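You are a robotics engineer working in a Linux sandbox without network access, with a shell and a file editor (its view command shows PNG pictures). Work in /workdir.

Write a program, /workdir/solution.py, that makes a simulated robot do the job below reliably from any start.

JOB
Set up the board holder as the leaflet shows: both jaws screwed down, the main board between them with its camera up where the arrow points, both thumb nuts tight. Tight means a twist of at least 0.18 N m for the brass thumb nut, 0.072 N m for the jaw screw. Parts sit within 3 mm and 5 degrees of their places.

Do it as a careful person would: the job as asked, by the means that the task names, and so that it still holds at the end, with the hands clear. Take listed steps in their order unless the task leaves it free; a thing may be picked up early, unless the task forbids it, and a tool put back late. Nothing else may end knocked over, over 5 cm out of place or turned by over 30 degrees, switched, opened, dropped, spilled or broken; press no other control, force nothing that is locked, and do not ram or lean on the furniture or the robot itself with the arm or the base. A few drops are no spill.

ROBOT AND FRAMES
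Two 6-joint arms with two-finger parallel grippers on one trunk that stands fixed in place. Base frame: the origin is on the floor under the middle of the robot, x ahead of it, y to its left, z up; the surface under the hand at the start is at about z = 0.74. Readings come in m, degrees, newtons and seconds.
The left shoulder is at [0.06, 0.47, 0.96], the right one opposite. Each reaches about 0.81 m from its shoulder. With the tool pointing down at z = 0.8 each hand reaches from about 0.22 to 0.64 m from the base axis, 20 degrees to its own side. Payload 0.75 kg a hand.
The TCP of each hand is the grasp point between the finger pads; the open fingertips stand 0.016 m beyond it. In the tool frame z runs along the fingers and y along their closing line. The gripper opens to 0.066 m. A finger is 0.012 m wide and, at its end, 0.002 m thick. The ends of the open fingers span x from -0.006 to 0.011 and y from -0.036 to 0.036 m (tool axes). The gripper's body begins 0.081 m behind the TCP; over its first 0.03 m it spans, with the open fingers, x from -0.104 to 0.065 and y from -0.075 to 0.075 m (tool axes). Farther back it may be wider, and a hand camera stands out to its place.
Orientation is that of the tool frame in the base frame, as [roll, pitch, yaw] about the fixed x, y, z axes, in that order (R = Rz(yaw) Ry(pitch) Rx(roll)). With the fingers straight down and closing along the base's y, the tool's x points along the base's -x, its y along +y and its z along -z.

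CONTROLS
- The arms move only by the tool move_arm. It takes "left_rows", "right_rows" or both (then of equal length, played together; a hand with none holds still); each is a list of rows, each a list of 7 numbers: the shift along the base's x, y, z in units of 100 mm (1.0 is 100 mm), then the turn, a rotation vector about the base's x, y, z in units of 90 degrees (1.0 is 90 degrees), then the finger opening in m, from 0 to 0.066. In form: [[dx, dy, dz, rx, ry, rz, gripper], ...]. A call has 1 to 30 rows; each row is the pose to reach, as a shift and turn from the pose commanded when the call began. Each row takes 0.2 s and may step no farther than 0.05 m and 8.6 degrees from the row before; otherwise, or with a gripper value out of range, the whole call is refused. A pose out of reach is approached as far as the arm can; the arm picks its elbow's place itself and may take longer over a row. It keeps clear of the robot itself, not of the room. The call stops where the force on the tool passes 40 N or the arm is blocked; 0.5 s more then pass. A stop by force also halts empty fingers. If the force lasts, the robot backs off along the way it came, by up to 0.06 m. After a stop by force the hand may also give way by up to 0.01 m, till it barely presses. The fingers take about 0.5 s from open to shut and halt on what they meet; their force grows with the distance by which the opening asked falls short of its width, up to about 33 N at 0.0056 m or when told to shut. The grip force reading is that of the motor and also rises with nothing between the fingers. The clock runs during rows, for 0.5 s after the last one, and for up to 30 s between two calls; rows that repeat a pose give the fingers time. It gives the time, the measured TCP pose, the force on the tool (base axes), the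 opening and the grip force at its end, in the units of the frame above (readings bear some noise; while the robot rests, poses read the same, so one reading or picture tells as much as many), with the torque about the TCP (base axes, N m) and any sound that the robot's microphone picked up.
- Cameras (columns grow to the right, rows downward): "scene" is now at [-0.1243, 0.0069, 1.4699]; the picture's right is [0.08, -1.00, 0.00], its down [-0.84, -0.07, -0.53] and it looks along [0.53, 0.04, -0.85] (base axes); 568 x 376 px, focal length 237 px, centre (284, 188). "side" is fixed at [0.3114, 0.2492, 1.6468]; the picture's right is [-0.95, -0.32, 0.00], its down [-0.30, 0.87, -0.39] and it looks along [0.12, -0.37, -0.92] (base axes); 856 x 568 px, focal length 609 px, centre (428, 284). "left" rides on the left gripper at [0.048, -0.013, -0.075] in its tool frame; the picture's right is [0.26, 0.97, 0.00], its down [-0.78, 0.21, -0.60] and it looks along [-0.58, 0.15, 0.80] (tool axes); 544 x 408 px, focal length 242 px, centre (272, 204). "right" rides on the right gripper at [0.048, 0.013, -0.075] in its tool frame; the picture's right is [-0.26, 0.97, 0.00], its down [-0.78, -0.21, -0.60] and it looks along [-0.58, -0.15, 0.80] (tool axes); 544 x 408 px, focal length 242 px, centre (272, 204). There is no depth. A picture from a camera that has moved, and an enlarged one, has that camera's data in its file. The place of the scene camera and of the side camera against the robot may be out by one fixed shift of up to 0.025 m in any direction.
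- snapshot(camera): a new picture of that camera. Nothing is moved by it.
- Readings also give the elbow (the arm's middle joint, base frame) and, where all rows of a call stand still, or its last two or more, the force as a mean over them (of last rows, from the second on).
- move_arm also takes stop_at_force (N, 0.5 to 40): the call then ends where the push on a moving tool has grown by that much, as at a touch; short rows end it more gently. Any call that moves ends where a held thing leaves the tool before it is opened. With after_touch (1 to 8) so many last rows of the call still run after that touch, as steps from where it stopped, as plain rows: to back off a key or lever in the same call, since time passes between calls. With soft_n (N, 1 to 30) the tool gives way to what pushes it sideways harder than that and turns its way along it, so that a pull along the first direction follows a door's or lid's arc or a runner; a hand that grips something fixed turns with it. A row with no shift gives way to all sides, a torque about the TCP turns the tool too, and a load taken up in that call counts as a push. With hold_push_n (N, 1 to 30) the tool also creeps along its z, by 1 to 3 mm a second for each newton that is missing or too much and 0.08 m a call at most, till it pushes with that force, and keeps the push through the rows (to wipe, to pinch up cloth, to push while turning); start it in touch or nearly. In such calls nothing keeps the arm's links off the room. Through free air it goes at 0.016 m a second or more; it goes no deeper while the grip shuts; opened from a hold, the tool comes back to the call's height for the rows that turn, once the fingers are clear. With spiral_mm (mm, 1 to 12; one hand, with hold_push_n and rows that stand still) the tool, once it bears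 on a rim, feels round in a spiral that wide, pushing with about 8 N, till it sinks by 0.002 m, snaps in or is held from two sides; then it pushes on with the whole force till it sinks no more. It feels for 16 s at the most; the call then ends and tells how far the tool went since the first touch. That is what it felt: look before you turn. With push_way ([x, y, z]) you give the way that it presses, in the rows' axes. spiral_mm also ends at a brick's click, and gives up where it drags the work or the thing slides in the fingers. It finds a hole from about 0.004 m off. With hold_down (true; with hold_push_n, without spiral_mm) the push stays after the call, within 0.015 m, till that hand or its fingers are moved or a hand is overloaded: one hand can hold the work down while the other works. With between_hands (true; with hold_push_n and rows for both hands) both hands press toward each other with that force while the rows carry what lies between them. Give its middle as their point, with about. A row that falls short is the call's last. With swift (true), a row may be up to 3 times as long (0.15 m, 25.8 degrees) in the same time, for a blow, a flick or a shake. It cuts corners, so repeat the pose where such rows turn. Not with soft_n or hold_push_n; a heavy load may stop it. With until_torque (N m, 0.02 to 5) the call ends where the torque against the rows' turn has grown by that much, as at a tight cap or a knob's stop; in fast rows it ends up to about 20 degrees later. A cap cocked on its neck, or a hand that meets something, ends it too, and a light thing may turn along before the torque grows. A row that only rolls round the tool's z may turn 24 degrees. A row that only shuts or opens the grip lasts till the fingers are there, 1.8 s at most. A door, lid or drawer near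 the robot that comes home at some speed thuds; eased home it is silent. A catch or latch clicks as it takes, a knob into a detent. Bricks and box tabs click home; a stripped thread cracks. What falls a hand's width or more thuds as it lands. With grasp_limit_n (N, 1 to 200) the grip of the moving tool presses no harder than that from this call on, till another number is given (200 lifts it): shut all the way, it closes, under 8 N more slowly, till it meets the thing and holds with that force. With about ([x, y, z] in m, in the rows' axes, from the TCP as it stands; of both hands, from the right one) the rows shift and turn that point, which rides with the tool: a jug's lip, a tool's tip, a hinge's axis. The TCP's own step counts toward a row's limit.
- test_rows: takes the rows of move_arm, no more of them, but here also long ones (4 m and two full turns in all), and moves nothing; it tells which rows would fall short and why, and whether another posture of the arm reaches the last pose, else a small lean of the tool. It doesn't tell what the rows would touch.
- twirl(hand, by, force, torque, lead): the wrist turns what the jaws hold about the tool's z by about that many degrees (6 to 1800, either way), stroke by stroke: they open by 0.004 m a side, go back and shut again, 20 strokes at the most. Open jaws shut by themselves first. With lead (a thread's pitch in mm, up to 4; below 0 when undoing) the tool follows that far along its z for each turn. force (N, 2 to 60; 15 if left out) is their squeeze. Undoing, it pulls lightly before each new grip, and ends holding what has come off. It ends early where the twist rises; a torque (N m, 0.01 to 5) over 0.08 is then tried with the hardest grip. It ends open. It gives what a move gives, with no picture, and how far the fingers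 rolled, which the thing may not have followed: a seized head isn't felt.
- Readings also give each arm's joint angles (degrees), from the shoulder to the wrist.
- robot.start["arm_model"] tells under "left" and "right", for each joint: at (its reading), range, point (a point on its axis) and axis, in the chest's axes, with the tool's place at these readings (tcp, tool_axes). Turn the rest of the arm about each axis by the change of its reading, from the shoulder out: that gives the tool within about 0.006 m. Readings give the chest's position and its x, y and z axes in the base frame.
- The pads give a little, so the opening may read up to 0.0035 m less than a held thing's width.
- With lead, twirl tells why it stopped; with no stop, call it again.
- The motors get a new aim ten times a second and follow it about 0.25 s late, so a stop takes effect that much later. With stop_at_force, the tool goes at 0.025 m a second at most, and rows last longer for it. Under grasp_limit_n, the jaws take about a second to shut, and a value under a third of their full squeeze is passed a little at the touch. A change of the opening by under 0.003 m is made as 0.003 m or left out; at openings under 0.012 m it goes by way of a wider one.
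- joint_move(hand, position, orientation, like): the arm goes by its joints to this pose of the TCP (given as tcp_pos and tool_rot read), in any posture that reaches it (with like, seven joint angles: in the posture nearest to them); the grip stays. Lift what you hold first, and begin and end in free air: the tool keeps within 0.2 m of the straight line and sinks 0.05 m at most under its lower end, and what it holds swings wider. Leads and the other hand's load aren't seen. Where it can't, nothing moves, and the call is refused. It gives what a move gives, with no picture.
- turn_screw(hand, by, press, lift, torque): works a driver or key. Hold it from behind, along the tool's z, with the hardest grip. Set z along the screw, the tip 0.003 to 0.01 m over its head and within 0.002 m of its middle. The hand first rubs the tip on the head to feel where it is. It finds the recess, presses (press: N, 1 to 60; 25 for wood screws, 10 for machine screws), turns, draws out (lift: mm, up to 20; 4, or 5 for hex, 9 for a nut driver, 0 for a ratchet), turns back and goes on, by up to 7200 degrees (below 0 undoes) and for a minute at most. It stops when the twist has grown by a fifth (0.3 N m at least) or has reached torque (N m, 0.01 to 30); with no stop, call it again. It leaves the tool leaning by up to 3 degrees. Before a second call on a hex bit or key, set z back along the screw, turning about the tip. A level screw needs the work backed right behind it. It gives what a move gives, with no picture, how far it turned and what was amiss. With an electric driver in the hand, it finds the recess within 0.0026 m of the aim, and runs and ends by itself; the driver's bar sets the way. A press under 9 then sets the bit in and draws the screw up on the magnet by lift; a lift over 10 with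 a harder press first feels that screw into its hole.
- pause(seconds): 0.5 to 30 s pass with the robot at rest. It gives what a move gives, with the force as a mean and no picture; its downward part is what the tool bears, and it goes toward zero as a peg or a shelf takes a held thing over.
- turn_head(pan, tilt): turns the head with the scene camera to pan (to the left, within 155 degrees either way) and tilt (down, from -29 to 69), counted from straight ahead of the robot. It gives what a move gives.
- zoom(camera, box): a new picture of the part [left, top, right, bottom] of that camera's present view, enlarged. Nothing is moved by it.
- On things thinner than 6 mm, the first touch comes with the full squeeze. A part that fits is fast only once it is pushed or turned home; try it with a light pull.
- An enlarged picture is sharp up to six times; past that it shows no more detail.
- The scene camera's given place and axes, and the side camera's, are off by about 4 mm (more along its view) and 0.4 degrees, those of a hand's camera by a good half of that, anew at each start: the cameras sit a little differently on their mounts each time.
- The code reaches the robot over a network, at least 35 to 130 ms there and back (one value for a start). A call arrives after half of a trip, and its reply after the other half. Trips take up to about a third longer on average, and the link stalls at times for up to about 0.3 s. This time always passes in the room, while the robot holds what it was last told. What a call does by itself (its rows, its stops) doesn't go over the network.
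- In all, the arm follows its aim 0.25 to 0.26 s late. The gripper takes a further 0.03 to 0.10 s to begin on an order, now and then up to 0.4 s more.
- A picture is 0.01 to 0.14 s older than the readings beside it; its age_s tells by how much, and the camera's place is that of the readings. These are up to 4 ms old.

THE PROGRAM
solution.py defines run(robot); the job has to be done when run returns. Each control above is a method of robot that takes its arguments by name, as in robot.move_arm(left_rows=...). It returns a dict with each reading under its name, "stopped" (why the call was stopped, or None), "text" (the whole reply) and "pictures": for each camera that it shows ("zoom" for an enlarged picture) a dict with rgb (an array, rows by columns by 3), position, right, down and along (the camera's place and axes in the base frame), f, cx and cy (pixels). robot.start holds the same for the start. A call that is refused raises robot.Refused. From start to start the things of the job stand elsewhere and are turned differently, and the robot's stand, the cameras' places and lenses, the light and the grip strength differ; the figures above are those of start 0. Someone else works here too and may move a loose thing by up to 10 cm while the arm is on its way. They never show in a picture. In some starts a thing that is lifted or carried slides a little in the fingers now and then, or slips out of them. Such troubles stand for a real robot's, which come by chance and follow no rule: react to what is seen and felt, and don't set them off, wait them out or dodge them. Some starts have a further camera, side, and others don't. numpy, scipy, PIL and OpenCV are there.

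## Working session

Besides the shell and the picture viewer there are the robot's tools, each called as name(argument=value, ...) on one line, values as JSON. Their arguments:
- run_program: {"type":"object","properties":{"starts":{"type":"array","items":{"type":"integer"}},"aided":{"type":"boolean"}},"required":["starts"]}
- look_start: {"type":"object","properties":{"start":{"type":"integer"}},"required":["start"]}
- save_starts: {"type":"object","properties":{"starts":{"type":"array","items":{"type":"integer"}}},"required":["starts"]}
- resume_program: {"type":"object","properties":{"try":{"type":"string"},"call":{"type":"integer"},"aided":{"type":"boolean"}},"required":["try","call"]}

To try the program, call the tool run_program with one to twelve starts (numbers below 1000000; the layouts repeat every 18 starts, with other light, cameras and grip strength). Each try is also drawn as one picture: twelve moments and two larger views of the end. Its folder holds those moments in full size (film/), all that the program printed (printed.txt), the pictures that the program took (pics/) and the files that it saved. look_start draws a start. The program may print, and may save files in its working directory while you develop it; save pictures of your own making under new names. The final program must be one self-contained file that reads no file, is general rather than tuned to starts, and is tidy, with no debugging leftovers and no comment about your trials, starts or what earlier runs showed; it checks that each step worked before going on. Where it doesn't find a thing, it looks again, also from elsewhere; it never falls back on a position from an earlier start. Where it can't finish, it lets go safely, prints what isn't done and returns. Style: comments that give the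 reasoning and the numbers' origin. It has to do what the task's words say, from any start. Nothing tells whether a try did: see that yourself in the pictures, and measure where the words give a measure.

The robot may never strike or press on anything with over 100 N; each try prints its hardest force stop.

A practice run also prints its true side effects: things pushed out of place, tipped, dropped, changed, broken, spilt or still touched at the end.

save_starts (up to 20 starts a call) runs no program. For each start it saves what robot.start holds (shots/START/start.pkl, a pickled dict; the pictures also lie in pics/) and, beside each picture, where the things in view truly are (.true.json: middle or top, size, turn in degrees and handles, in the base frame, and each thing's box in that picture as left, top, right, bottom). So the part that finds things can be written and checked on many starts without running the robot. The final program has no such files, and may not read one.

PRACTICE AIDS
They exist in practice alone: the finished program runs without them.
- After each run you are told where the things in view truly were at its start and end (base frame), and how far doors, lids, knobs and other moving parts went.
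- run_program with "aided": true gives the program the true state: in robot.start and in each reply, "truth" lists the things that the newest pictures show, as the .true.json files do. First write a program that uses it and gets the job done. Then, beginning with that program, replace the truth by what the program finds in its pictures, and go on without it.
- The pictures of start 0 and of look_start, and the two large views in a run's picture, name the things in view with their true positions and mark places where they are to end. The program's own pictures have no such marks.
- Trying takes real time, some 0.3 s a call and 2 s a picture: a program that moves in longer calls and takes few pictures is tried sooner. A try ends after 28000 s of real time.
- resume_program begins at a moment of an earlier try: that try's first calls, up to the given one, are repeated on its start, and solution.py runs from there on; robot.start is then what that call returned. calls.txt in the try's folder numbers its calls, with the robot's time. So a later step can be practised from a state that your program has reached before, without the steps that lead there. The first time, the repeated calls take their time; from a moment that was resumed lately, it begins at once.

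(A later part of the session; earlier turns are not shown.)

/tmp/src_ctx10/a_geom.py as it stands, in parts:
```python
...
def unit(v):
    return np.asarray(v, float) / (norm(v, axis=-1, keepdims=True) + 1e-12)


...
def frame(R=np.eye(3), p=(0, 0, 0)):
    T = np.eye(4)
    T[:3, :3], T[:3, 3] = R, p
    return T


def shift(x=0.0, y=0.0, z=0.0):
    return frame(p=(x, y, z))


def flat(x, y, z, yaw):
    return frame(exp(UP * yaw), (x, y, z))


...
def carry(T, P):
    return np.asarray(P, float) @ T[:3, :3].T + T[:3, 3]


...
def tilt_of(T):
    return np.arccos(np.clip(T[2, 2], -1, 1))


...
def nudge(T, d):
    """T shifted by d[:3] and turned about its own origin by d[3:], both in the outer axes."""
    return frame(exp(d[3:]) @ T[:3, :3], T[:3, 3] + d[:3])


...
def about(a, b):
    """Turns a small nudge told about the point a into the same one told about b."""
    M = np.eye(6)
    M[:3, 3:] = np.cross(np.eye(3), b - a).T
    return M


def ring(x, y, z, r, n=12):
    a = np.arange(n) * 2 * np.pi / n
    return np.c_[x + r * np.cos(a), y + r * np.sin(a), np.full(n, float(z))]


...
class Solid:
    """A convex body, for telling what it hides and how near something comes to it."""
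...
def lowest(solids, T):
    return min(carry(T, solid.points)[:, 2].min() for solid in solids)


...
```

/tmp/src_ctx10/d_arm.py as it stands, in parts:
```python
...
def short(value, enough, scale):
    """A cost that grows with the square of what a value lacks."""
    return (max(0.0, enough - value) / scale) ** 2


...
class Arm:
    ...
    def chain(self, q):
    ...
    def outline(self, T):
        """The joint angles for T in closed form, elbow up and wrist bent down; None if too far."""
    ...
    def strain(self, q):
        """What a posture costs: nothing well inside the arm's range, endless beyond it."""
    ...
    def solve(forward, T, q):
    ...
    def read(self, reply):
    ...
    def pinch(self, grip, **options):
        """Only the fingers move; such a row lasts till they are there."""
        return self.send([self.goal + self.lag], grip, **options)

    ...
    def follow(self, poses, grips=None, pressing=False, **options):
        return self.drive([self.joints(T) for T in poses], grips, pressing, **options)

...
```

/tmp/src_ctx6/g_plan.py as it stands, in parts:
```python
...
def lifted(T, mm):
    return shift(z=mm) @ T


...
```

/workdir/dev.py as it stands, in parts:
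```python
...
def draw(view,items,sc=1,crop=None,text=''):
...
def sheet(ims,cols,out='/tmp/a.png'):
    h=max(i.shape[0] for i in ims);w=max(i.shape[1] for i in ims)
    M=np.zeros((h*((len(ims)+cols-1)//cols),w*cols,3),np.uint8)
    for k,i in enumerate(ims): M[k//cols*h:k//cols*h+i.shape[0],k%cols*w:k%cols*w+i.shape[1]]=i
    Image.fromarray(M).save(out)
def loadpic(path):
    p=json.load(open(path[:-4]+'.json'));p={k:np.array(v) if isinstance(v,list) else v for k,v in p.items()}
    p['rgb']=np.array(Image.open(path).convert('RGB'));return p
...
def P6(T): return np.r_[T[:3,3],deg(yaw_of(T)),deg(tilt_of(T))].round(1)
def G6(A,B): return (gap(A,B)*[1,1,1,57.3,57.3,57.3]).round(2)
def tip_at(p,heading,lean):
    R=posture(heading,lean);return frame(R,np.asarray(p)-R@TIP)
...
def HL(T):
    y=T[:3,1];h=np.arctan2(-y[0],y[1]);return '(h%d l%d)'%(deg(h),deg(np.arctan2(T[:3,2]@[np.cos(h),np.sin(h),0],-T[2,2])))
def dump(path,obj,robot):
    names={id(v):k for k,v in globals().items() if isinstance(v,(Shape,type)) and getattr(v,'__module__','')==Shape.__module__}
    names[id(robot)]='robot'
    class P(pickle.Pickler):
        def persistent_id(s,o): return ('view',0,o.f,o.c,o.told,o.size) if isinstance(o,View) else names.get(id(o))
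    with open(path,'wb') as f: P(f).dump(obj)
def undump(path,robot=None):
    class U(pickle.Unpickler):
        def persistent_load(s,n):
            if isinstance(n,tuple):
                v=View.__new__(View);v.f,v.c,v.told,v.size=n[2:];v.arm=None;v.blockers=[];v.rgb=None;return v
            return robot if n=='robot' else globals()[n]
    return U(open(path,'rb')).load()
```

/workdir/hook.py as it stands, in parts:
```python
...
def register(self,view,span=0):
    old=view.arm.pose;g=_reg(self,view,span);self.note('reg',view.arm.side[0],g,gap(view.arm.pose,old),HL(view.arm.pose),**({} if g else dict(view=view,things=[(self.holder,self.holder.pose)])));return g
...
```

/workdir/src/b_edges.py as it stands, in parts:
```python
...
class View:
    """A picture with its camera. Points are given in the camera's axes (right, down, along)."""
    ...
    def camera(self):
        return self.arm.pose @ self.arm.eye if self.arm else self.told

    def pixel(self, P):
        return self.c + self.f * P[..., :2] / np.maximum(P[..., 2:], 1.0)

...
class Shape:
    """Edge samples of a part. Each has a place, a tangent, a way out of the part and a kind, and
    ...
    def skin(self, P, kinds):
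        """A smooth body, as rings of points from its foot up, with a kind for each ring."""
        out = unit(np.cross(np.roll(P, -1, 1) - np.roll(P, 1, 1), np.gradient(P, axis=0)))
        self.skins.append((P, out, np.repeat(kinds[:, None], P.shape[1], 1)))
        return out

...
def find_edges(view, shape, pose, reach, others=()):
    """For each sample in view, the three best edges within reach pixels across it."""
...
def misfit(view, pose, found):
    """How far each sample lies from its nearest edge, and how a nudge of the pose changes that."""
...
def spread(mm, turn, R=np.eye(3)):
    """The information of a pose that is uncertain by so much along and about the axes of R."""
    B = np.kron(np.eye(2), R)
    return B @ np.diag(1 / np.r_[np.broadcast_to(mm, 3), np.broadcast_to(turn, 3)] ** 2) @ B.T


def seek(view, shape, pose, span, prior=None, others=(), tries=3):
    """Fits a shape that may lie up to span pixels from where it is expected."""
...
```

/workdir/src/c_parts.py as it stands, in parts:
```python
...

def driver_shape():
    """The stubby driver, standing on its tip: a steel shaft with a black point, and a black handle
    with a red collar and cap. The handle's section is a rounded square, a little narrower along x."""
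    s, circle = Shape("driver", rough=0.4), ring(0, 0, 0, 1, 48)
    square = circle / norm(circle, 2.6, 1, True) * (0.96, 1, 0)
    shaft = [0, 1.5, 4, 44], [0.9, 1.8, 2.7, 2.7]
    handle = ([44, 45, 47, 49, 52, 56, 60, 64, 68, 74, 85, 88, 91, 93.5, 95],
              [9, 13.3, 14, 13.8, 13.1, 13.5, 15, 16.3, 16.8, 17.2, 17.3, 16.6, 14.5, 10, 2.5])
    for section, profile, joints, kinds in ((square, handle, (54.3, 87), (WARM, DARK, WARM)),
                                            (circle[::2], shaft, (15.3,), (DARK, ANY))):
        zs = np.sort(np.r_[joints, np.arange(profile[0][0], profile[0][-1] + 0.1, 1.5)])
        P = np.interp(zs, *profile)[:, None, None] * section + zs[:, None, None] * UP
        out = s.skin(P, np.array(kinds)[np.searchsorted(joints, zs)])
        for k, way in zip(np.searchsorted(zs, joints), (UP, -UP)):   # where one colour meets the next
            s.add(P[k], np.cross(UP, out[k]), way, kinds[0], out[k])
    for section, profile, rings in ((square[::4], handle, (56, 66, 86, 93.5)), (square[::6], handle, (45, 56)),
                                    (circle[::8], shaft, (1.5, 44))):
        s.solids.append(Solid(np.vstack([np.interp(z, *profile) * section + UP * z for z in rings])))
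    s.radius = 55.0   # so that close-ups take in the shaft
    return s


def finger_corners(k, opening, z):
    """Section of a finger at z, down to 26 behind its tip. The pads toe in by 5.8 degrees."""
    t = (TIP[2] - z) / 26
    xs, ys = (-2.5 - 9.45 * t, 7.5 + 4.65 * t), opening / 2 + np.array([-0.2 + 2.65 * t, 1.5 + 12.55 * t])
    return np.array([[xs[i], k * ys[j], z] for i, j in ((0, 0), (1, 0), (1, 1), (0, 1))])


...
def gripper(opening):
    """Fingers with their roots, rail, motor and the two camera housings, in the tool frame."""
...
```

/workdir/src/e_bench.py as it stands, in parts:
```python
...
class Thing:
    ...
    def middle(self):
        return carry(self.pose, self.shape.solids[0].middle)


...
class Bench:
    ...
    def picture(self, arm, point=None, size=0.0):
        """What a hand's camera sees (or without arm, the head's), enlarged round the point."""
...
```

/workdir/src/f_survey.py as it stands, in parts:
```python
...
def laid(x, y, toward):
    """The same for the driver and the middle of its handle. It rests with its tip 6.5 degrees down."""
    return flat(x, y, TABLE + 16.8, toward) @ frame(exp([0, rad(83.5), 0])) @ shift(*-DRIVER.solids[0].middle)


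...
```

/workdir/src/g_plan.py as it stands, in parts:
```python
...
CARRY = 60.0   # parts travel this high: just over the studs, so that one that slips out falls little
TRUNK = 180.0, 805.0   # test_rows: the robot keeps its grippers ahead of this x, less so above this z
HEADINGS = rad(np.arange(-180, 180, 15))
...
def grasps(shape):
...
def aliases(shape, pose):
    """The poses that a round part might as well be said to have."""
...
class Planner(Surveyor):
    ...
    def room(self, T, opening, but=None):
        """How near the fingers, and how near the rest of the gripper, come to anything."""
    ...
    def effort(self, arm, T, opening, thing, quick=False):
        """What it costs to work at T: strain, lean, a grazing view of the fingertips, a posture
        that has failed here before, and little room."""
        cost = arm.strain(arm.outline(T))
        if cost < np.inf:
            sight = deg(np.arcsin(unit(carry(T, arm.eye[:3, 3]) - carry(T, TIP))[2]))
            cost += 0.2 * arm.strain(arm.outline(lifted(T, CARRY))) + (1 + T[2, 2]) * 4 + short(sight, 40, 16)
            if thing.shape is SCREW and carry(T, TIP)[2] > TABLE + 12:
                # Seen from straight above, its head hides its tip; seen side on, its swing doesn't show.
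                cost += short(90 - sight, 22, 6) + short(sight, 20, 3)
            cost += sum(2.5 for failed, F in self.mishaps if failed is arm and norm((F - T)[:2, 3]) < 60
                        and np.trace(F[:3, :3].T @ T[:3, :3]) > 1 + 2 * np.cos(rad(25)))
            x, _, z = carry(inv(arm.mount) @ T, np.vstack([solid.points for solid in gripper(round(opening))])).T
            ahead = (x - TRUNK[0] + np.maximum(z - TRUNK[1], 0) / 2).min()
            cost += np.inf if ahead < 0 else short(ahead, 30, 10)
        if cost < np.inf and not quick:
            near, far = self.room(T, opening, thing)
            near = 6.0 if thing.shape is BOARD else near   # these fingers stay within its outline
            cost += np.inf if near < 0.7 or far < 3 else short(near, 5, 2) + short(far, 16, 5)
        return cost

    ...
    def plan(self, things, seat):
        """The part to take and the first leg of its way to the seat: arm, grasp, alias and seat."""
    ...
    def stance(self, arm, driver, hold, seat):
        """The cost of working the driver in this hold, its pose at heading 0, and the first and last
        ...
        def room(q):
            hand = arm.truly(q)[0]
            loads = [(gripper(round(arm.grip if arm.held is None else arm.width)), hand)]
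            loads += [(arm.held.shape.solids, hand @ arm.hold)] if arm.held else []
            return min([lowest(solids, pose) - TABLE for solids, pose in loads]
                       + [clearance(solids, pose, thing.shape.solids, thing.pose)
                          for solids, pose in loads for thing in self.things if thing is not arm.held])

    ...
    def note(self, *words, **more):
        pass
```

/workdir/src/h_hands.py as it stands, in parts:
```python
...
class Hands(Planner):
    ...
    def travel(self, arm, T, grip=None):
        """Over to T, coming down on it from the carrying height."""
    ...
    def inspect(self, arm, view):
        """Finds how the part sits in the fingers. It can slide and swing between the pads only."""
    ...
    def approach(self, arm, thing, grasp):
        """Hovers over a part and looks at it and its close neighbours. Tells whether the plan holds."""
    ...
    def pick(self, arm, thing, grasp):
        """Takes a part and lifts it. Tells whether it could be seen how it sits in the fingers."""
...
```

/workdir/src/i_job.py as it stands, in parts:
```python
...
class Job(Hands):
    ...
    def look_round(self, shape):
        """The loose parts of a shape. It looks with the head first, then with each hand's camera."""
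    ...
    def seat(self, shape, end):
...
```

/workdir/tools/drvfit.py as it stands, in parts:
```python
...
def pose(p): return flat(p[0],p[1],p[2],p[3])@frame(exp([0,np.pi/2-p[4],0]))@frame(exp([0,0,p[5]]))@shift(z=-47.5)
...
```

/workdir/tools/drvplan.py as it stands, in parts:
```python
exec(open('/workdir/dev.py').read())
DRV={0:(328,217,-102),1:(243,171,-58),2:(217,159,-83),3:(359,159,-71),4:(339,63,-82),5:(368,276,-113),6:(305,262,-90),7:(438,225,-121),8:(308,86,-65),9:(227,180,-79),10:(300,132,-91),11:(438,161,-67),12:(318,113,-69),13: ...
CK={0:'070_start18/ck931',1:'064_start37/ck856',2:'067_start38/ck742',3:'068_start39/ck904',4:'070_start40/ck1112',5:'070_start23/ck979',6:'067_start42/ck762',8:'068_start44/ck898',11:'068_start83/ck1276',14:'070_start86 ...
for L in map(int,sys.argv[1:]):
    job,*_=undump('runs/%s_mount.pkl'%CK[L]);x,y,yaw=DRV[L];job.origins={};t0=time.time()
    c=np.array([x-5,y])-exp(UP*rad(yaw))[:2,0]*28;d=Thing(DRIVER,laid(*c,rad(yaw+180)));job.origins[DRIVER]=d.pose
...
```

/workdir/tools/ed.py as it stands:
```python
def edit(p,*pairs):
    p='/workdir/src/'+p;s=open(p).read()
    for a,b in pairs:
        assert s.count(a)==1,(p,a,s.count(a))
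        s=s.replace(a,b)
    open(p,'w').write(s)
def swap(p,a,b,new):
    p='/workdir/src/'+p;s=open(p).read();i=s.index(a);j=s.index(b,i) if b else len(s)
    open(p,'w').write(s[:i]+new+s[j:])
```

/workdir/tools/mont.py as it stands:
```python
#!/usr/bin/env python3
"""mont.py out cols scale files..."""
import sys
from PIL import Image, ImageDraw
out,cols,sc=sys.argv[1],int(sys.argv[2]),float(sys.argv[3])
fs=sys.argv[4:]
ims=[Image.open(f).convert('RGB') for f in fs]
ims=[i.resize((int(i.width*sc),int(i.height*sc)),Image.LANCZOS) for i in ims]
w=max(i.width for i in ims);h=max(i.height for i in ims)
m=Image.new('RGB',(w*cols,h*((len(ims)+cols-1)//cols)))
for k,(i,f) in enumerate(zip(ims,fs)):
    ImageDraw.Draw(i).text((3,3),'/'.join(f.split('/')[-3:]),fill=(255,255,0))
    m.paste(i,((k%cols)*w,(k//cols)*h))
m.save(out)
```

```bash
cd /workdir && sed -i 's/job.origins={};t0/job.origins={};job.doubts=[];t0/' tools/drvplan.py && cat > /tmp/t.py <<'E'
sys_argv=[]
exec(open('/workdir/tools/drvplan.py').read().split('for L in')[0])
job,*_=undump('runs/%s_mount.pkl'%CK[2]);print(P6(job.holder.pose),[a.x[6:12] for a in job.arms],deg(job.arms[0].x[:6]))
for t in job.clutter[1:]+job.loose: print(t.shape.name,t.middle.round(),np.ptp(t.shape.solids[0].points,axis=0).round())
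x,y,yaw=DRV[2];c=np.array([x,y])-exp(UP*rad(yaw))[:2,0]*28;d=Thing(DRIVER,laid(*c,rad(yaw+180)));arm=job.arms[0]
job.clutter=[t for t in job.clutter if norm(t.middle[:2]-(x,y))>45]
for k,g in enumerate(grasps(DRIVER)):
    T=d.pose@g.pose;q=arm.outline(T);xs,_,z=carry(inv(arm.mount)@T,np.vstack([s.points for s in gripper(round(g.opening))])).T
    if arm.strain(q)<99: print(k,HL(T),round(deg(np.arcsin(T[2,1]))),round(arm.strain(q),1),'ahead',round((xs-180+np.maximum(z-805,0)/2).min()),np.round(job.room(T,g.opening,d),1),round(lowest(gripper(45)[0:3:2],T),1))
E
python /tmp/t.py
```

```text
[381.3 -78.7 740.  -90.3   0. ] [array([ 7.14,  0.04, -0.64,  0.02, -0.  ,  0.02]), array([-0.5 ,  0.47,  0.1 ,  0.  ,  0.  ,  0.01])] [ 1.1  -0.71  0.6   0.46  2.03 -1.16]
 [232. -80. 746.] [26. 66. 11.]
thumb nut [ 298. -219.  747.] [28. 28. 13.]
thumb nut [ 267. -363.  747.] [28. 28. 13.]
board [283.  12. 741.] [100.  44.   1.]
block [317. 136. 747.] [70. 28. 16.]
2 (h-83 l-20) 0 0.0 ahead -37 [ 6. 20.] 745.4
3 (h97 l0) 0 0.6 ahead -39 [ 6. 20.] 746.5
4 (h-83 l0) 0 0.4 ahead -38 [ 6. 20.] 746.5
5 (h97 l20) 0 1.3 ahead -37 [ 6. 20.] 745.4
9 (h97 l0) -30 0.3 ahead -94 [ 6. 20.] 741.0
10 (h-83 l0) 30 0.2 ahead -93 [ 6. 20.] 741.0
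11 (h97 l0) -20 0.6 ahead -76 [ 6. 20.] 742.7
12 (h-83 l0) 20 0.5 ahead -75 [ 6. 20.] 742.7
13 (h97 l0) 20 0.0 ahead -7 [ 6. 20.] 742.7
14 (h-83 l0) -20 0.0 ahead -7 [ 6. 20.] 742.7
15 (h97 l0) 30 0.1 ahead -2 [ 6. 20.] 741.0
16 (h-83 l0) -30 0.1 ahead -2 [ 6.  19.6] 741.0
17 (h97 l28) -30 0.1 ahead -88 [ 6.  19.6] 739.5
19 (h97 l26) -20 0.8 ahead -71 [ 6. 20.] 741.2
21 (h97 l26) 20 0.0 ahead -8 [ 6. 20.] 741.2
22 (h-83 l26) -20 0.6 ahead -16 [ 6. 20.] 741.2
23 (h97 l28) 30 0.0 ahead -2 [ 6.  16.3] 739.5
24 (h-83 l28) -30 0.2 ahead -4 [ 6.  19.6] 739.5
```

```bash
cd /workdir && cat > solution.py <<'E'
exec(open('/workdir/dev.py').read())
def run(robot):
    b=Bench(robot);arm=b.arms[0];arm.pinch(45)
    def test(T):
        S=frame(arm.commanded,arm.told[:3,3]);rows=[[*(gap(P,S)/np.repeat([100,np.pi/2],3)),.045] for P in (shift(100,0,60)@T,T)]
        return robot.test_rows(left_rows=np.array(rows).tolist())['text']
    for k in (4,14,16,21,23):
      for y in (187,):
        g=grasps(DRIVER)[k];lo,hi=140,260
        for _ in range(7):
            m=(lo+hi)/2;T=laid(m,y,rad(97))@g.pose;t=test(T)
            if 'short' in t: lo=m;why=t
            else: hi=m
        T=laid(hi,y,rad(97))@g.pose;o=[]
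        for s in gripper(45):
            xs,_,z=carry(T,s.points).T;o.append(round((xs-180+np.maximum(z-805,0)/2).min()))
        print(k,y,round(hi),o,why[40:90])
    for h,l in ((180,0),(180,20),(180,40),(0,-20),(0,-40)):
        lo,hi=140,290
        for _ in range(7):
            m=(lo+hi)/2;T=tip_at((m,187,742),rad(h),rad(l));t=test(T)
            if 'short' in t: lo=m;why=t
            else: hi=m
        T=tip_at((hi,187,742),rad(h),rad(l));o=[]
        for s in gripper(45):
            xs,_,z=carry(T,s.points).T;o.append(round((xs-180+np.maximum(z-805,0)/2).min()))
        print(h,l,round(hi),o,why[40:90])
E
```

```text
(no output)
```

run_program(starts=[2])

```text
start 2: the program ran to its end; ended at 3 s after 71 calls; force stops 0; side effects: none; picture: runs/099_start2/film.png
truly, at the start (base frame, m): blue holder jaw middle [0.437, 0.116, 0.748], turned -167.0 degrees; blue holder jaw middle [0.426, -0.259, 0.748], turned -33.0 degrees; green main board middle [0.287, 0.013, 0.742], turned -123.0 degrees; jaw screw middle [0.32, 0.155, 0.755], turned -90.0 degrees; jaw screw middle [0.32, 0.119, 0.755], turned -90.0 degrees; brass thumb nut middle [0.303, -0.218, 0.746], turned -80.0 degrees; brass thumb nut middle [0.272, -0.362, 0.746], turned -66.0 degrees; stubby screwdriver middle [0.217, 0.159, 0.756], turned -83.0 degrees
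truly, at the end (base frame, m): blue holder jaw middle [0.437, 0.116, 0.748], turned -167.0 degrees; blue holder jaw middle [0.426, -0.259, 0.748], turned -33.0 degrees; green main board middle [0.287, 0.013, 0.742], turned -123.0 degrees; jaw screw middle [0.32, 0.155, 0.755], turned -90.0 degrees; jaw screw middle [0.32, 0.119, 0.755], turned -90.0 degrees; brass thumb nut middle [0.303, -0.218, 0.746], turned -80.0 degrees; brass thumb nut middle [0.272, -0.362, 0.746], turned -66.0 degrees; stubby screwdriver middle [0.217, 0.159, 0.756], turned -83.0 degrees
4 187 227 [69, 72, 1, -4, -15, 42, 29, 49] : the arm would meet the robot's body; short by 0.
14 187 206 [44, 61, -4, -4, 8, 63, 39, 64] : the arm would meet the robot's body; short by 0.
16 187 201 [38, 61, -2, 4, 27, 77, 49, 75] : the arm would meet the robot's body; short by 0.
21 187 204 [-5, -6, 43, 61, 2, 55, 28, 65] : the arm would meet the robot's body; short by 0.
23 187 200 [-3, 0, 37, 61, 19, 68, 35, 79] : the arm would meet the robot's body; short by 0.
180 0 204 [3, -6, 3, -6, 10, 15, 77, -65] : the arm would meet the robot's body; short by 0.
180 20 180 [-5, -11, -5, -11, 19, 34, 69, -35] : the arm would meet the robot's body; short by 0.
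180 40 174 [-10, 4, -10, 4, 41, 64, 81, 15] : the arm would meet the robot's body; short by 0.
0 -20 180 [-5, -3, -5, -3, 23, 38, -12, 87] : the arm would meet the robot's body; short by 0.
0 -40 173 [-11, 10, -11, 10, 42, 65, 20, 95] : the arm would meet the robot's body; short by 0.
```

```bash
cd /workdir && echo "exec(open('/workdir/hook.py').read())" > solution.py && python - <<'E'
exec(open('tools/ed.py').read())
edit('g_plan.py',("TRUNK = 180.0, 805.0 ","TRUNK = 176.0, 805.0 "),
('''        cost = arm.strain(arm.outline(T))
        if cost < np.inf:
''','''        q = arm.outline(T)
        cost = arm.strain(q)
        if cost < np.inf:
'''),
('''            x, _, z = carry(inv(arm.mount) @ T, np.vstack([solid.points for solid in gripper(round(opening))])).T
            ahead = (x - TRUNK[0] + np.maximum(z - TRUNK[1], 0) / 2).min()
            cost += np.inf if ahead < 0 else short(ahead, 30, 10)
''','''        if cost < np.inf and T[0, 3] < TRUNK[0] + 230:   # the robot goes by its own readings here
            x, _, z = carry(arm.chain(q)[0], np.vstack([solid.points for solid in gripper(round(opening))])).T
            ahead = (x - TRUNK[0] + np.maximum(z - TRUNK[1], 0) / 2).min()
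            cost += np.inf if ahead < 0 else short(ahead, 34, 10)
'''))
E
cat > probe.py <<'E'
def probe(job,*args):
    job.origins={};job.doubts=[];job.mishaps=[]
    things=job.look_round(DRIVER);seat=job.seat(DRIVER,-1)
    thing,arm,grasp,alias,to=job.plan(things,seat);job.note('g',grasps(DRIVER).index(grasp),P6(thing.pose))
    thing.pose=aliases(DRIVER,thing.pose)[alias];job.approach(arm,thing,grasp);job.pick(arm,thing,grasp)
    c,axis,a,b=job.stance(arm,thing,arm.hold,seat);job.note('stance',c,deg(tilt_of(axis)),deg(a),deg(b))
    out=[]
    for k,(h,z,back,side) in enumerate(((a,20,0,0),(a,8,0,0),(a,6,8,10),((a+b)/2,6,0,0),(b,6,0,0))):
        T=lifted(axis@flat(0,0,0,h)@shift(-back,side)@inv(arm.hold),z)
        job.travel(arm,T) if k==0 else arm.follow([lifted(axis@flat(0,0,0,x)@inv(arm.hold),10) for x in np.linspace(last,h,12)]+[T]);last=h
        v=job.picture(arm);job.register(v);job.note('full',view=v,things=[(job.holder,job.holder.pose)])
        v=job.picture(arm,carry(thing.pose,UP*25),110);job.inspect(arm,v);out.append((v.camera,v.f,v.c,v.rgb,thing.pose))
        v=job.picture(None,carry(thing.pose,UP*25),110);job.note('head',view=v,things=[(thing,thing.pose)])
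    dump('ck%d_x.pkl'%_calls[0],(job,'x',(),_calls[0]),job.robot);pickle.dump(out,open('views.pkl','wb'))
E
echo /workdir/runs/070_start18/ck931_mount.pkl > resume.txt; python tools/drvplan.py 2
```

```text
2 9s l g16[24]>(420,180,-120) | l DRIVE[12] t7 0..-119 | l DRIVE[33] t7 -24..-104 | l g0[19]>(420,180,-120) | l g16[9]>(208,186,-83)
```

resume_program(try="070_start18", call=931, aided=true)

```text
start 18: the program ran to its end; ended at 1143 s after 31 calls; force stops 0; side effects: none; picture: runs/100_start18/film.png
truly, at the start (base frame, m): blue holder jaw middle [0.502, 0.169, 0.748], turned 127.0 degrees; blue holder jaw middle [0.485, -0.204, 0.748], turned 13.0 degrees; green main board middle [0.334, 0.076, 0.742], turned -103.0 degrees; jaw screw middle [0.42, 0.205, 0.755], turned -90.0 degrees; jaw screw middle [0.42, 0.169, 0.755], turned -90.0 degrees; brass thumb nut middle [0.412, -0.186, 0.746], turned -58.0 degrees; brass thumb nut middle [0.444, -0.312, 0.746], turned 1.0 degrees; stubby screwdriver middle [0.328, 0.217, 0.756], turned -102.0 degrees; leaflet middle [0.748, -0.065, 0.873], turned -100.0 degrees
truly, at the end (base frame, m): blue holder jaw middle [0.485, 0.042, 0.762], turned 90.0 degrees; blue holder jaw middle [0.485, -0.097, 0.762], turned -90.0 degrees; green main board middle [0.334, 0.076, 0.742], turned -103.0 degrees; jaw screw middle [0.485, -0.115, 0.759], turned 36.0 degrees; jaw screw middle [0.485, 0.06, 0.759], turned 8.0 degrees; brass thumb nut middle [0.412, -0.186, 0.746], turned -58.0 degrees; brass thumb nut middle [0.444, -0.312, 0.746], turned 1.0 degrees; stubby screwdriver middle [0.328, 0.217, 0.756], turned -102.0 degrees; yellow screwdriver middle [0.368, -0.735, 0.81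], turned 137.0 degrees
ck (most recent call last):
  File "<string>", line 50, in run
  File "<string>", line 5, in probe
  File "/workdir/src/h_hands.py", line 160, in approach
    self.spot(arm, thing, 6)
    ~~~~~~~~~^^^^^^^^^^^^^^^
  File "/workdir/src/h_hands.py", line 102, in spot
    raise Trouble("it isn't where it was")
<run_path>.Trouble: it isn't where it was
```

```bash
cd /workdir && head -12 runs/100_start18/log.txt | cut -c1-200; rm -f /tmp/a.png; python tools/mont.py /tmp/a.png 2 1 runs/100_start18/d*.jpg
```

```text
c942 survey nut(407,-185,747) nut(438,-311,747) ard(330,77,741) ock(416,188,748)
c951 survey nut(408,-185,747) nut(439,-311,747) ard(330,76,741) ock(416,188,748)
c960 survey nut(406,-184,747) nut(437,-310,747) ard(329,77,741) ock(415,188,748) ver(328,245,757)
c960 plan 11.00 left 34.50 True
c960 g 0 [311.0 171.8 748.8 77.6 83.9]
c962 spot 0.62 [0.4 -1.2 -2.4 -0.3 0.1 1.2] #1
Traceback (most recent call last):
  File "<string>", line 50, in run
  File "<string>", line 5, in probe
  File "/workdir/src/h_hands.py", line 160, in approach
    self.spot(arm, thing, 6)
    ~~~~~~~~~^^^^^^^^^^^^^^^
```

View /tmp/a.png

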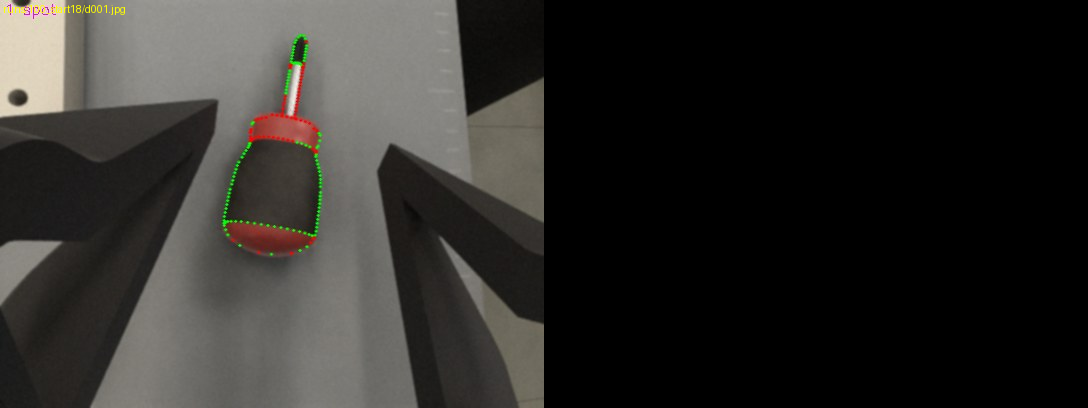

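```bash
cd /workdir && cat > tools/drvfit2.py <<'E'
exec(open('/workdir/dev.py').read())
def mk(c,f,cc,rgb):
    v=View.__new__(View);v.told,v.f,v.c,v.rgb=c,f,cc,rgb;v.arm=None;v.blockers=[];v.size=np.array(rgb.shape[1::-1]);return v
V=[mk(*x) for x in pickle.load(open('runs/096_start18/views.pkl','rb'))]+[View(loadpic('runs/096_start18/pics/%d_zoom.png'%n)) for n in (996,997)]
T0=[laid(328,245,rad(78))]*6
extra=[mk(*x[:4]) for f in sys.argv[1:] for x in pickle.load(open(f,'rb'))];V+=extra;T0+=[x[4] for f in sys.argv[1:] for x in pickle.load(open(f,'rb'))]
ZS=np.array([44,45,47,49,52,56,60,64,68,74,85,88,91,93.5,95.])
p=np.r_[[9,13.3,14,13.8,13.1,13.5,15,16.3,16.8,17.2,17.3,16.6,14.5,10,2.5],.96,2.6,54.3,87,15.3,0,2.7,1.8,0]
p0=p.copy();sig=np.r_[np.full(15,.7),.05,.4,2,2,2,2,.3,.4,.6]
def build(p):
    s,circle=Shape('d',rough=.4),ring(0,0,0,1,48);square=circle/norm(circle,p[16],1,True)*(p[15],1,0)
    zh=ZS+p[20]*np.clip((56-ZS)/12,0,1);S=([p[23],1.5+p[23],4+p[23],20],[.9,p[22],p[21],p[21]])
    for section,prof,joints,kinds,n in ((square,(zh,p[:15]),p[17:19],(WARM,DARK,WARM),35),(circle[::2],S,p[19:20],(DARK,DARK),11)):
        zs=np.linspace(prof[0][0],prof[0][-1] if n>20 else joints[0],n)
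        P=np.interp(zs,*prof)[:,None,None]*section+zs[:,None,None]*UP
        s.skin(P,np.array(kinds)[np.searchsorted(joints,zs)])
        for z,way in zip(joints,(UP,-UP)):
            k=np.abs(zs-z).argmin();out=s.skins[-1][1][k];s.add(np.interp(z,*prof)*section+UP*z,np.cross(UP,out),way,kinds[0],out)
    for sec,rings in ((square[::4],(56,66,86,93.5)),(square[::6],(zh[1],56))): s.solids.append(Solid(np.vstack([np.interp(z,zh,p[:15])*sec+UP*z for z in rings])))
    return s
def pts(s): return np.vstack([np.vstack(s.rows)[:,:3]]+[k[0].reshape(-1,3) for k in s.skins])
poses=[]
for v,T in zip(V,T0):
    g=inv(v.camera)@T;poses.append(seek(v,build(p),g,30,(g,spread(6,.05))).pose)
from scipy.spatial import cKDTree
for it in range(14):
    s=build(p);A=pts(s);tree=cKDTree(A);D=[(pts(build(p+1e-3*e))-A)/1e-3 for e in np.eye(len(p))];D=np.stack(D,-1)
    n=len(p)+6*len(V);H=np.zeros((n,n));g=np.zeros(n);sh=[]
    for k,(v,T) in enumerate(zip(V,poses)):
        sc=v.f/norm(carry(T,UP*50));fd=find_edges(v,s,T,round(max(3,sc*(1.6 if it<6 else 1))));off,J=misfit(v,T,fd);idx=tree.query(fd[0][:,:3])[1]
        Jp=np.einsum('ni,ij,njp->np',J[:,:3],T[:3,:3],D[idx]);w=np.clip(1-(off/(sc*(1.6 if it<6 else .8)))**2,0,1)**2/(.5*sc)**2
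        M=np.zeros((len(off),n));M[:,:len(p)]=Jp;o=len(p)+6*k;M[:,o:o+6]=J;H+=M.T@(M*w[:,None]);g+=M.T@(w*off)
        F=spread(4 if k not in(4,5) else 8,.05);H[o:o+6,o:o+6]+=F;g[o:o+6]+=F@gap(inv(v.camera)@T0[k],T);sh.append((abs(off)<max(1,.4*sc)).mean())
    H[:len(p),:len(p)]+=np.diag(1/sig**2);g[:len(p)]+=(p0-p)/sig**2
    d=np.linalg.solve(H,g);p=p+d[:len(p)];poses=[nudge(T,x) for T,x in zip(poses,d[len(p):].reshape(-1,6))]
print(ZS+p[20]*np.clip((56-ZS)/12,0,1));print(p[:15]);print(p[15:]);print(np.array(sh))
for v,T,W in zip(V,poses,T0): X=v.camera@T;print(carry(X,UP*75).round(1),X[:3,3].round(1),deg(tilt_of(X)).round(1),deg(np.arcsin(X[2,1])).round(1),G6(X,W))
ims=[]
for v,T in zip(V,poses):
    c=v.pixel(carry(T,pts(s)));lo=np.maximum(c.min(0)-10,0);hi=c.max(0)+10;ims.append(draw(v,[(s,T)],440/max(hi-lo),np.r_[lo,hi]))
sheet(ims,3 if len(ims)<7 else 4)
E
rm -f /tmp/a.png; python tools/drvfit2.py
```

```text
[42.56 43.68 45.92 48.16 51.52 56.   60.   64.   68.   74.   85.   88.   91.   93.5  95.  ]
[ 9.06 12.77 13.86 13.31 12.59 13.29 15.12 16.32 16.56 16.99 17.13 16.68 14.1  10.    2.68]
[ 0.96  2.69 54.42 86.59 15.18 -1.44  2.98  2.05 -0.37]
[0.93 0.95 0.82 0.84 0.92 0.85]
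[327.3 244.2 754.6] [311.8 171.3 746.2] 83.6 3.4 [-0.62 -0.43 -2.03  0.61  3.38  0.38]
[327.2 244.5 754.7] [311.7 171.5 746.8] 83.9 1.8 [-0.78 -0.21 -1.5  -0.04  1.83  0.2 ]
[327.1 244.1 756.3] [311.9 171.2 746.9] 82.8 6.7 [-0.54 -0.52 -1.41  2.08  6.45  1.  ]
[327.3 244.2 755.4] [312.  171.3 746.2] 83.0 1.8 [-0.43 -0.44 -2.02  0.84  1.7   0.39]
[328.9 244.2 764.6] [313.  171.6 754.8] 82.4 4.4 [ 0.57 -0.18  6.51  1.96  4.1   0.21]
[331.6 246.2 771.1] [316.7 173.3 761.4] 82.6 2.6 [ 4.24  1.58 13.15  1.45  2.39  0.72]
```

View /tmp/a.png

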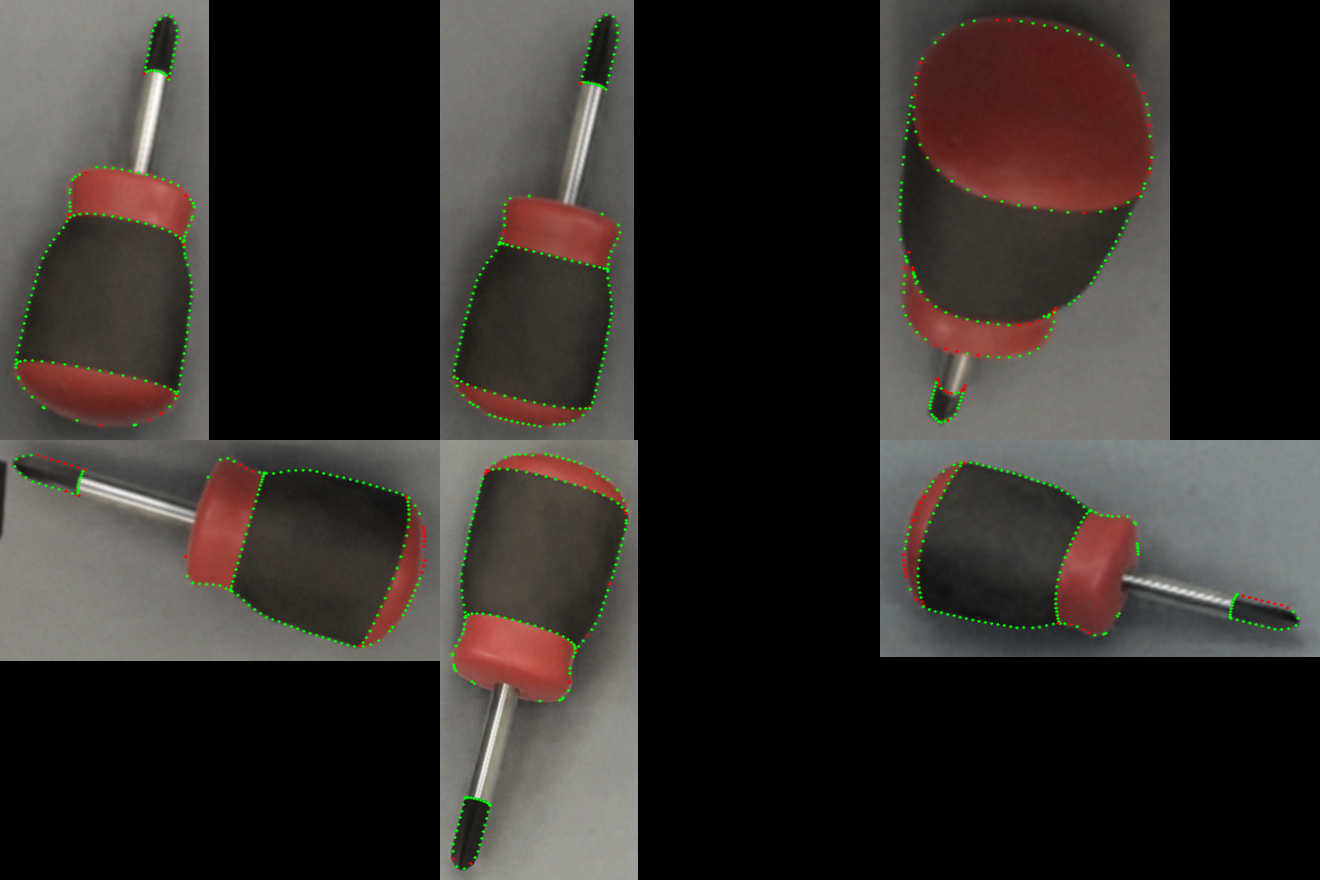

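```bash
cd /workdir && python - <<'E'
exec(open('tools/ed.py').read())
swap('c_parts.py','def driver_shape','def finger_corners','''def driver_shape():
    """The stubby driver, standing on its tip: a black point, and a black handle with a red collar and
    cap, whose section is a rounded square. The bright shaft between them shows no edges."""
    s, circle = Shape("driver", rough=0.45), ring(0, 0, 0, 1, 48)
    square = circle / norm(circle, 2.7, 1, True) * (0.96, 1, 0)
    point = [0, 1.5, 4, 15.5], [0.9, 2.05, 2.95, 2.95]   # heights and half widths
    handle = ([42.9, 44, 46.3, 48.5, 52, 56.4, 60.4, 64.4, 74.4, 85.4, 88.4, 91.4, 93.9, 95.4],
              [9, 12.8, 13.9, 13.3, 12.6, 13.3, 15.1, 16.3, 17, 17.1, 16.7, 14.1, 10, 2.7])
    for section, profile, joints, kinds in ((square, handle, (54.8, 87), (WARM, DARK, WARM)),
                                            (circle[::2], point, (15.5,), (DARK,))):
        zs = np.unique([*joints, *np.arange(profile[0][0], profile[0][-1] + 0.1, 1.5)])
        P = np.interp(zs, *profile)[:, None, None] * section + zs[:, None, None] * UP
        out = s.skin(P, np.array(kinds)[np.searchsorted(joints, zs)])
        for k, way in zip(np.searchsorted(zs, joints), (UP, -UP)):   # where one colour meets the next
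            s.add(P[k], np.cross(UP, out[k]), way, kinds[0], out[k])
    for section, profile, rings in ((square[::4], handle, (56, 66, 87, 93.5)), (square[::6], handle, (44, 56)),
                                    (circle[::8], point, (1.5, 44))):
        s.solids.append(Solid(np.vstack([np.interp(z, *profile) * section + UP * z for z in rings])))
    s.radius = 55.0   # so that close-ups take in the point
    return s


''')
edit('f_survey.py',("TABLE + 16.8, toward) @ frame(exp([0, rad(83.5), 0]))","TABLE + 16.3, toward) @ frame(exp([0, rad(83.3), 0]))"),("6.5 degrees","6.7 degrees"))
E
```

```text
(no output)
```

resume_program(try="070_start18", call=931, aided=true)

```text
start 18: the program ran to its end; ended at 1192 s after 74 calls; force stops 0; side effects: bh driver is still touched; bh driver does not stay where it was left; picture: runs/101_start18/film.png
truly, at the start (base frame, m): blue holder jaw middle [0.502, 0.169, 0.748], turned 127.0 degrees; blue holder jaw middle [0.485, -0.204, 0.748], turned 13.0 degrees; green main board middle [0.334, 0.076, 0.742], turned -103.0 degrees; jaw screw middle [0.42, 0.205, 0.755], turned -90.0 degrees; jaw screw middle [0.42, 0.169, 0.755], turned -90.0 degrees; brass thumb nut middle [0.412, -0.186, 0.746], turned -58.0 degrees; brass thumb nut middle [0.444, -0.312, 0.746], turned 1.0 degrees; stubby screwdriver middle [0.328, 0.217, 0.756], turned -102.0 degrees; leaflet middle [0.748, -0.065, 0.873], turned -100.0 degrees
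truly, at the end (base frame, m): blue holder jaw middle [0.485, 0.042, 0.762], turned 90.0 degrees; blue holder jaw middle [0.485, -0.097, 0.762], turned -90.0 degrees; green main board middle [0.334, 0.076, 0.742], turned -103.0 degrees; jaw screw middle [0.485, -0.115, 0.759], turned 36.0 degrees; jaw screw middle [0.485, 0.06, 0.759], turned 8.0 degrees; brass thumb nut middle [0.412, -0.186, 0.746], turned -58.0 degrees; brass thumb nut middle [0.444, -0.312, 0.746], turned 1.0 degrees; stubby screwdriver middle [0.488, 0.06, 0.822], turned 101.0 degrees; leaflet middle [0.748, -0.065, 0.873], turned -100.0 degrees; yellow screwdriver middle [0.368, -0.735, 0.81], turned 137.0 degrees
```

```bash
cd /workdir && r=$(ls -d runs/* | tail -1); cut -c1-170 $r/log.txt | grep -v step; rm -f /tmp/a.png; python tools/mont.py /tmp/a.png 4 0.7 $(ls $r/d*.jpg | head -12)
```

```text
c942 survey nut(407,-185,747) nut(438,-311,747) ard(330,77,741) ock(416,188,748)
c951 survey nut(408,-185,747) nut(439,-311,747) ard(330,77,741) ock(416,188,748)
c960 survey nut(406,-184,747) nut(437,-310,747) ard(329,77,741) ock(415,188,748) ver(328,245,757)
c960 plan 9.86 left 34.50 True
c960 g 0 [312.4 171.5 748.0 79.0 83.3]
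c962 spot 0.88 [-0.9 -0.5 -1.4 -0.1 0.2 -0.0] #1
c962 == pick left driver (h77 l-43) t=1143/29
c964 spot 0.77 [-0.19 0.07 0.08 -0.05 0.17 0.13] #2
c981 grip [-0.8 -0.6 -0.1 -1.4 -0.0 1.9] 31.90 33.20
c983 held 0.62 103 [-5.9 0.4 0.5 0.1 -0.8 -5.2] #3
c985 held 0.63 104 [-5.9 0.3 0.5 -0.2 -1.0 -5.1] #4
c985 stance 2.96 4.00 10.00 -110.00
c987 reg l True [-0.07 -0.15 0.05 -0.03 -0.15 -0.02] (h9 l37)
c987 full #5
c988 held 0.41 66 [-3.6 3.6 -1.2 2.9 3.5 -1.8] #6
c989 head #7
c991 reg l True [0.09 -0.13 -0.02 -0.05 -0.06 -0.01] (h9 l37)
c991 full #8
c992 held 0.63 102 [-1.5 5.6 -0.3 4.8 0.8 -2.1] #9
c993 head #10
c995 reg l True [-0.01 0.22 -0.02 0.06 -0.03 -0.02] (h10 l37)
c995 full #11
c996 held 0.36 60 [-17.8 -3.3 2.3 -3.0 16.1 0.8] #12
c997 head #13
c999 reg l True [-0.04 -0.34 -0.50 0.08 -0.04 -0.20] (h-50 l35)
c999 full #14
c1000 held 0.72 113 [3.4 4.1 -0.6 2.0 -4.1 -0.4] #15
c1001 head #16
c1003 reg l True [0.35 -0.22 -0.74 0.01 -0.03 0.02] (h-109 l37)
c1003 full #17
c1004 held 0.69 109 [-0.1 -0.1 -0.1 0.3 -0.1 3.0] #18
c1005 head #19
end t=1190/76
```

View /tmp/a.png

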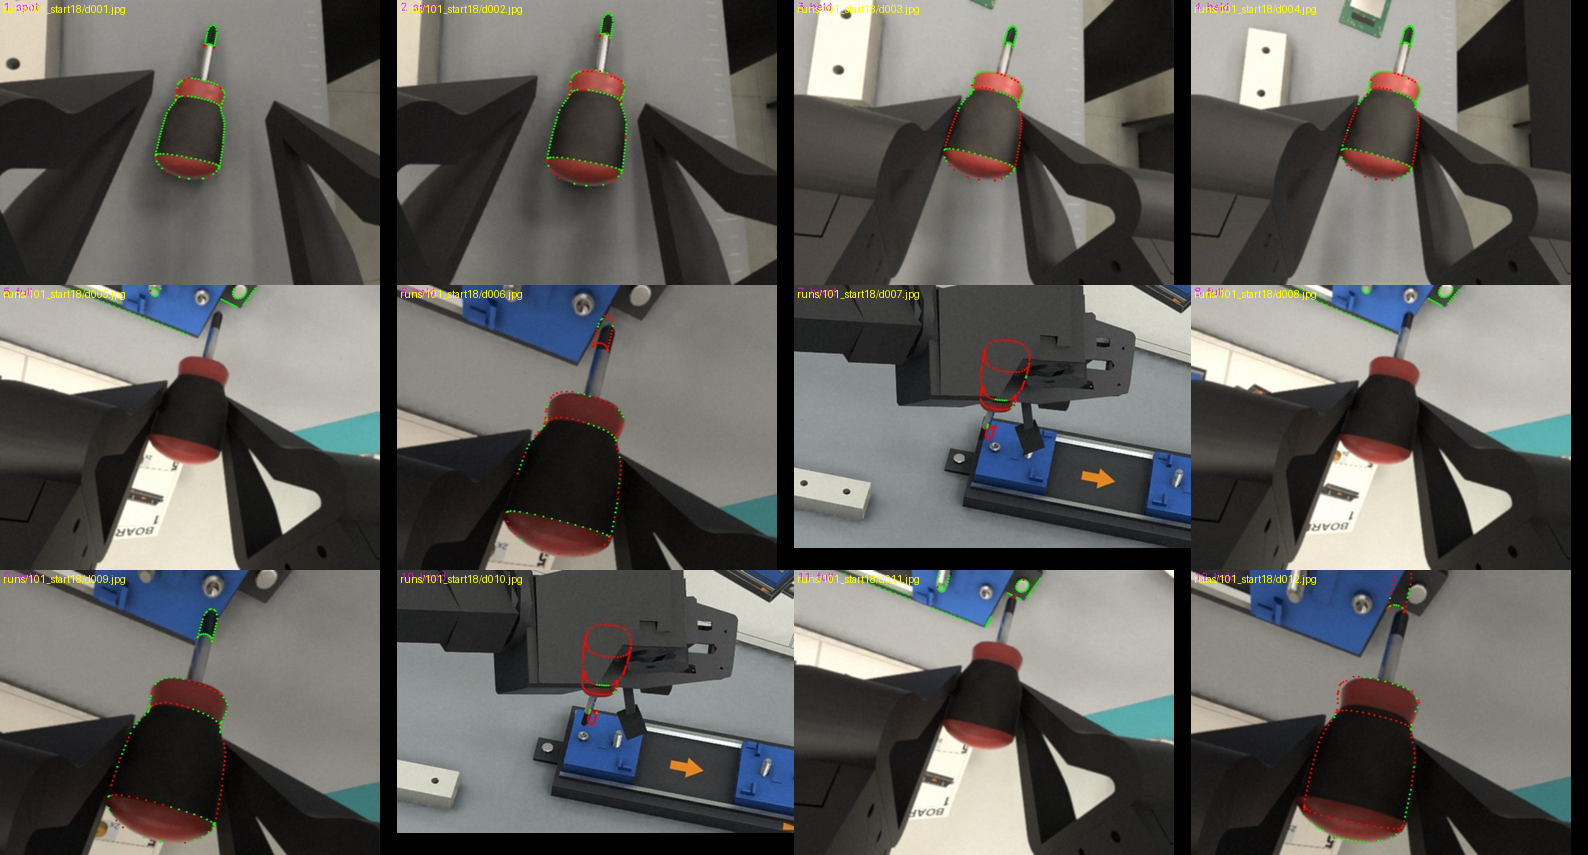

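```bash
cd /workdir && cat > /tmp/t.py <<'E'
exec(open('/workdir/tools/drvfit2.py').read().split('V=[mk')[0])
job,*_=undump(glob.glob('runs/101_start18/ck*_x.pkl')[0]);arm=job.arms[0];nom=inv(grasps(DRIVER)[0].pose);ims=[]
for x in pickle.load(open('runs/101_start18/views.pkl','rb')):
    v=mk(*x[:4]);v.blockers=[(s,inv(arm.eye),.5) for s in gripper(32)[:4]];pads=inv(arm.eye)@shift(*TIP-UP*12)
    fs=[]
    for a in (-6,0,6):
      for b in (-6,0,6):
        g=pads@frame(exp(rad([a,b,0])))@inv(pads)@inv(arm.eye)@nom;lever=about(g[:3,3],pads[:3,3])
        fs.append(fit(v,DRIVER,g,(10,6,4,3,2),(g,lever.T@spread((2,1,2),(.15,.1,.15),pads[:3,:3])@lever)))
    f=max(fs,key=Fit.worth);H=arm.eye@f.pose;D=grasps(DRIVER)[0].pose@H;C=np.linalg.inv(f.info+spread(30,.5));u=unit(f.pose[:3,3])
    print(round(f.share,2),f.count,'tip',D[:3,3],'grip',carry(D,UP*65),'rot',deg(log(D[:3,:3])),'sd depth %.2f'%np.sqrt(u@C[:3,:3]@u),[x.count for x in fs])
    ims.append(draw(v,[(DRIVER,f.pose)],1.2,(130,0,420,408)))
sheet(ims,5)
E
rm -f /tmp/a.png; python /tmp/t.py
```

```text
0.71 118 tip [-0.09  5.7   0.23] grip [-0.28  0.45 65.01] rot [ 4.61 -0.6  10.85] sd depth 0.10 [115, 116, 118, 47, 88, 69, 32, 33, 39]
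0.73 119 tip [-0.08  5.66  0.15] grip [-0.15  0.42 64.94] rot [ 4.6  -0.51 11.11] sd depth 0.10 [114, 114, 117, 40, 115, 119, 35, 112, 115]
0.7 111 tip [-0.13  5.59  0.25] grip [-0.32  0.44 65.05] rot [ 4.5  -0.69 13.03] sd depth 0.10 [107, 111, 111, 50, 88, 41, 35, 44, 41]
0.75 127 tip [-0.31  5.32 -0.02] grip [-1.58  0.28 64.78] rot [ 4.4  -1.31  4.95] sd depth 0.09 [119, 121, 124, 56, 124, 127, 41, 45, 49]
0.73 116 tip [-0.41  5.13 -0.15] grip [-1.42  0.25 64.66] rot [ 4.24 -1.2   8.24] sd depth 0.09 [115, 116, 81, 114, 112, 111, 112, 112, 114]
```

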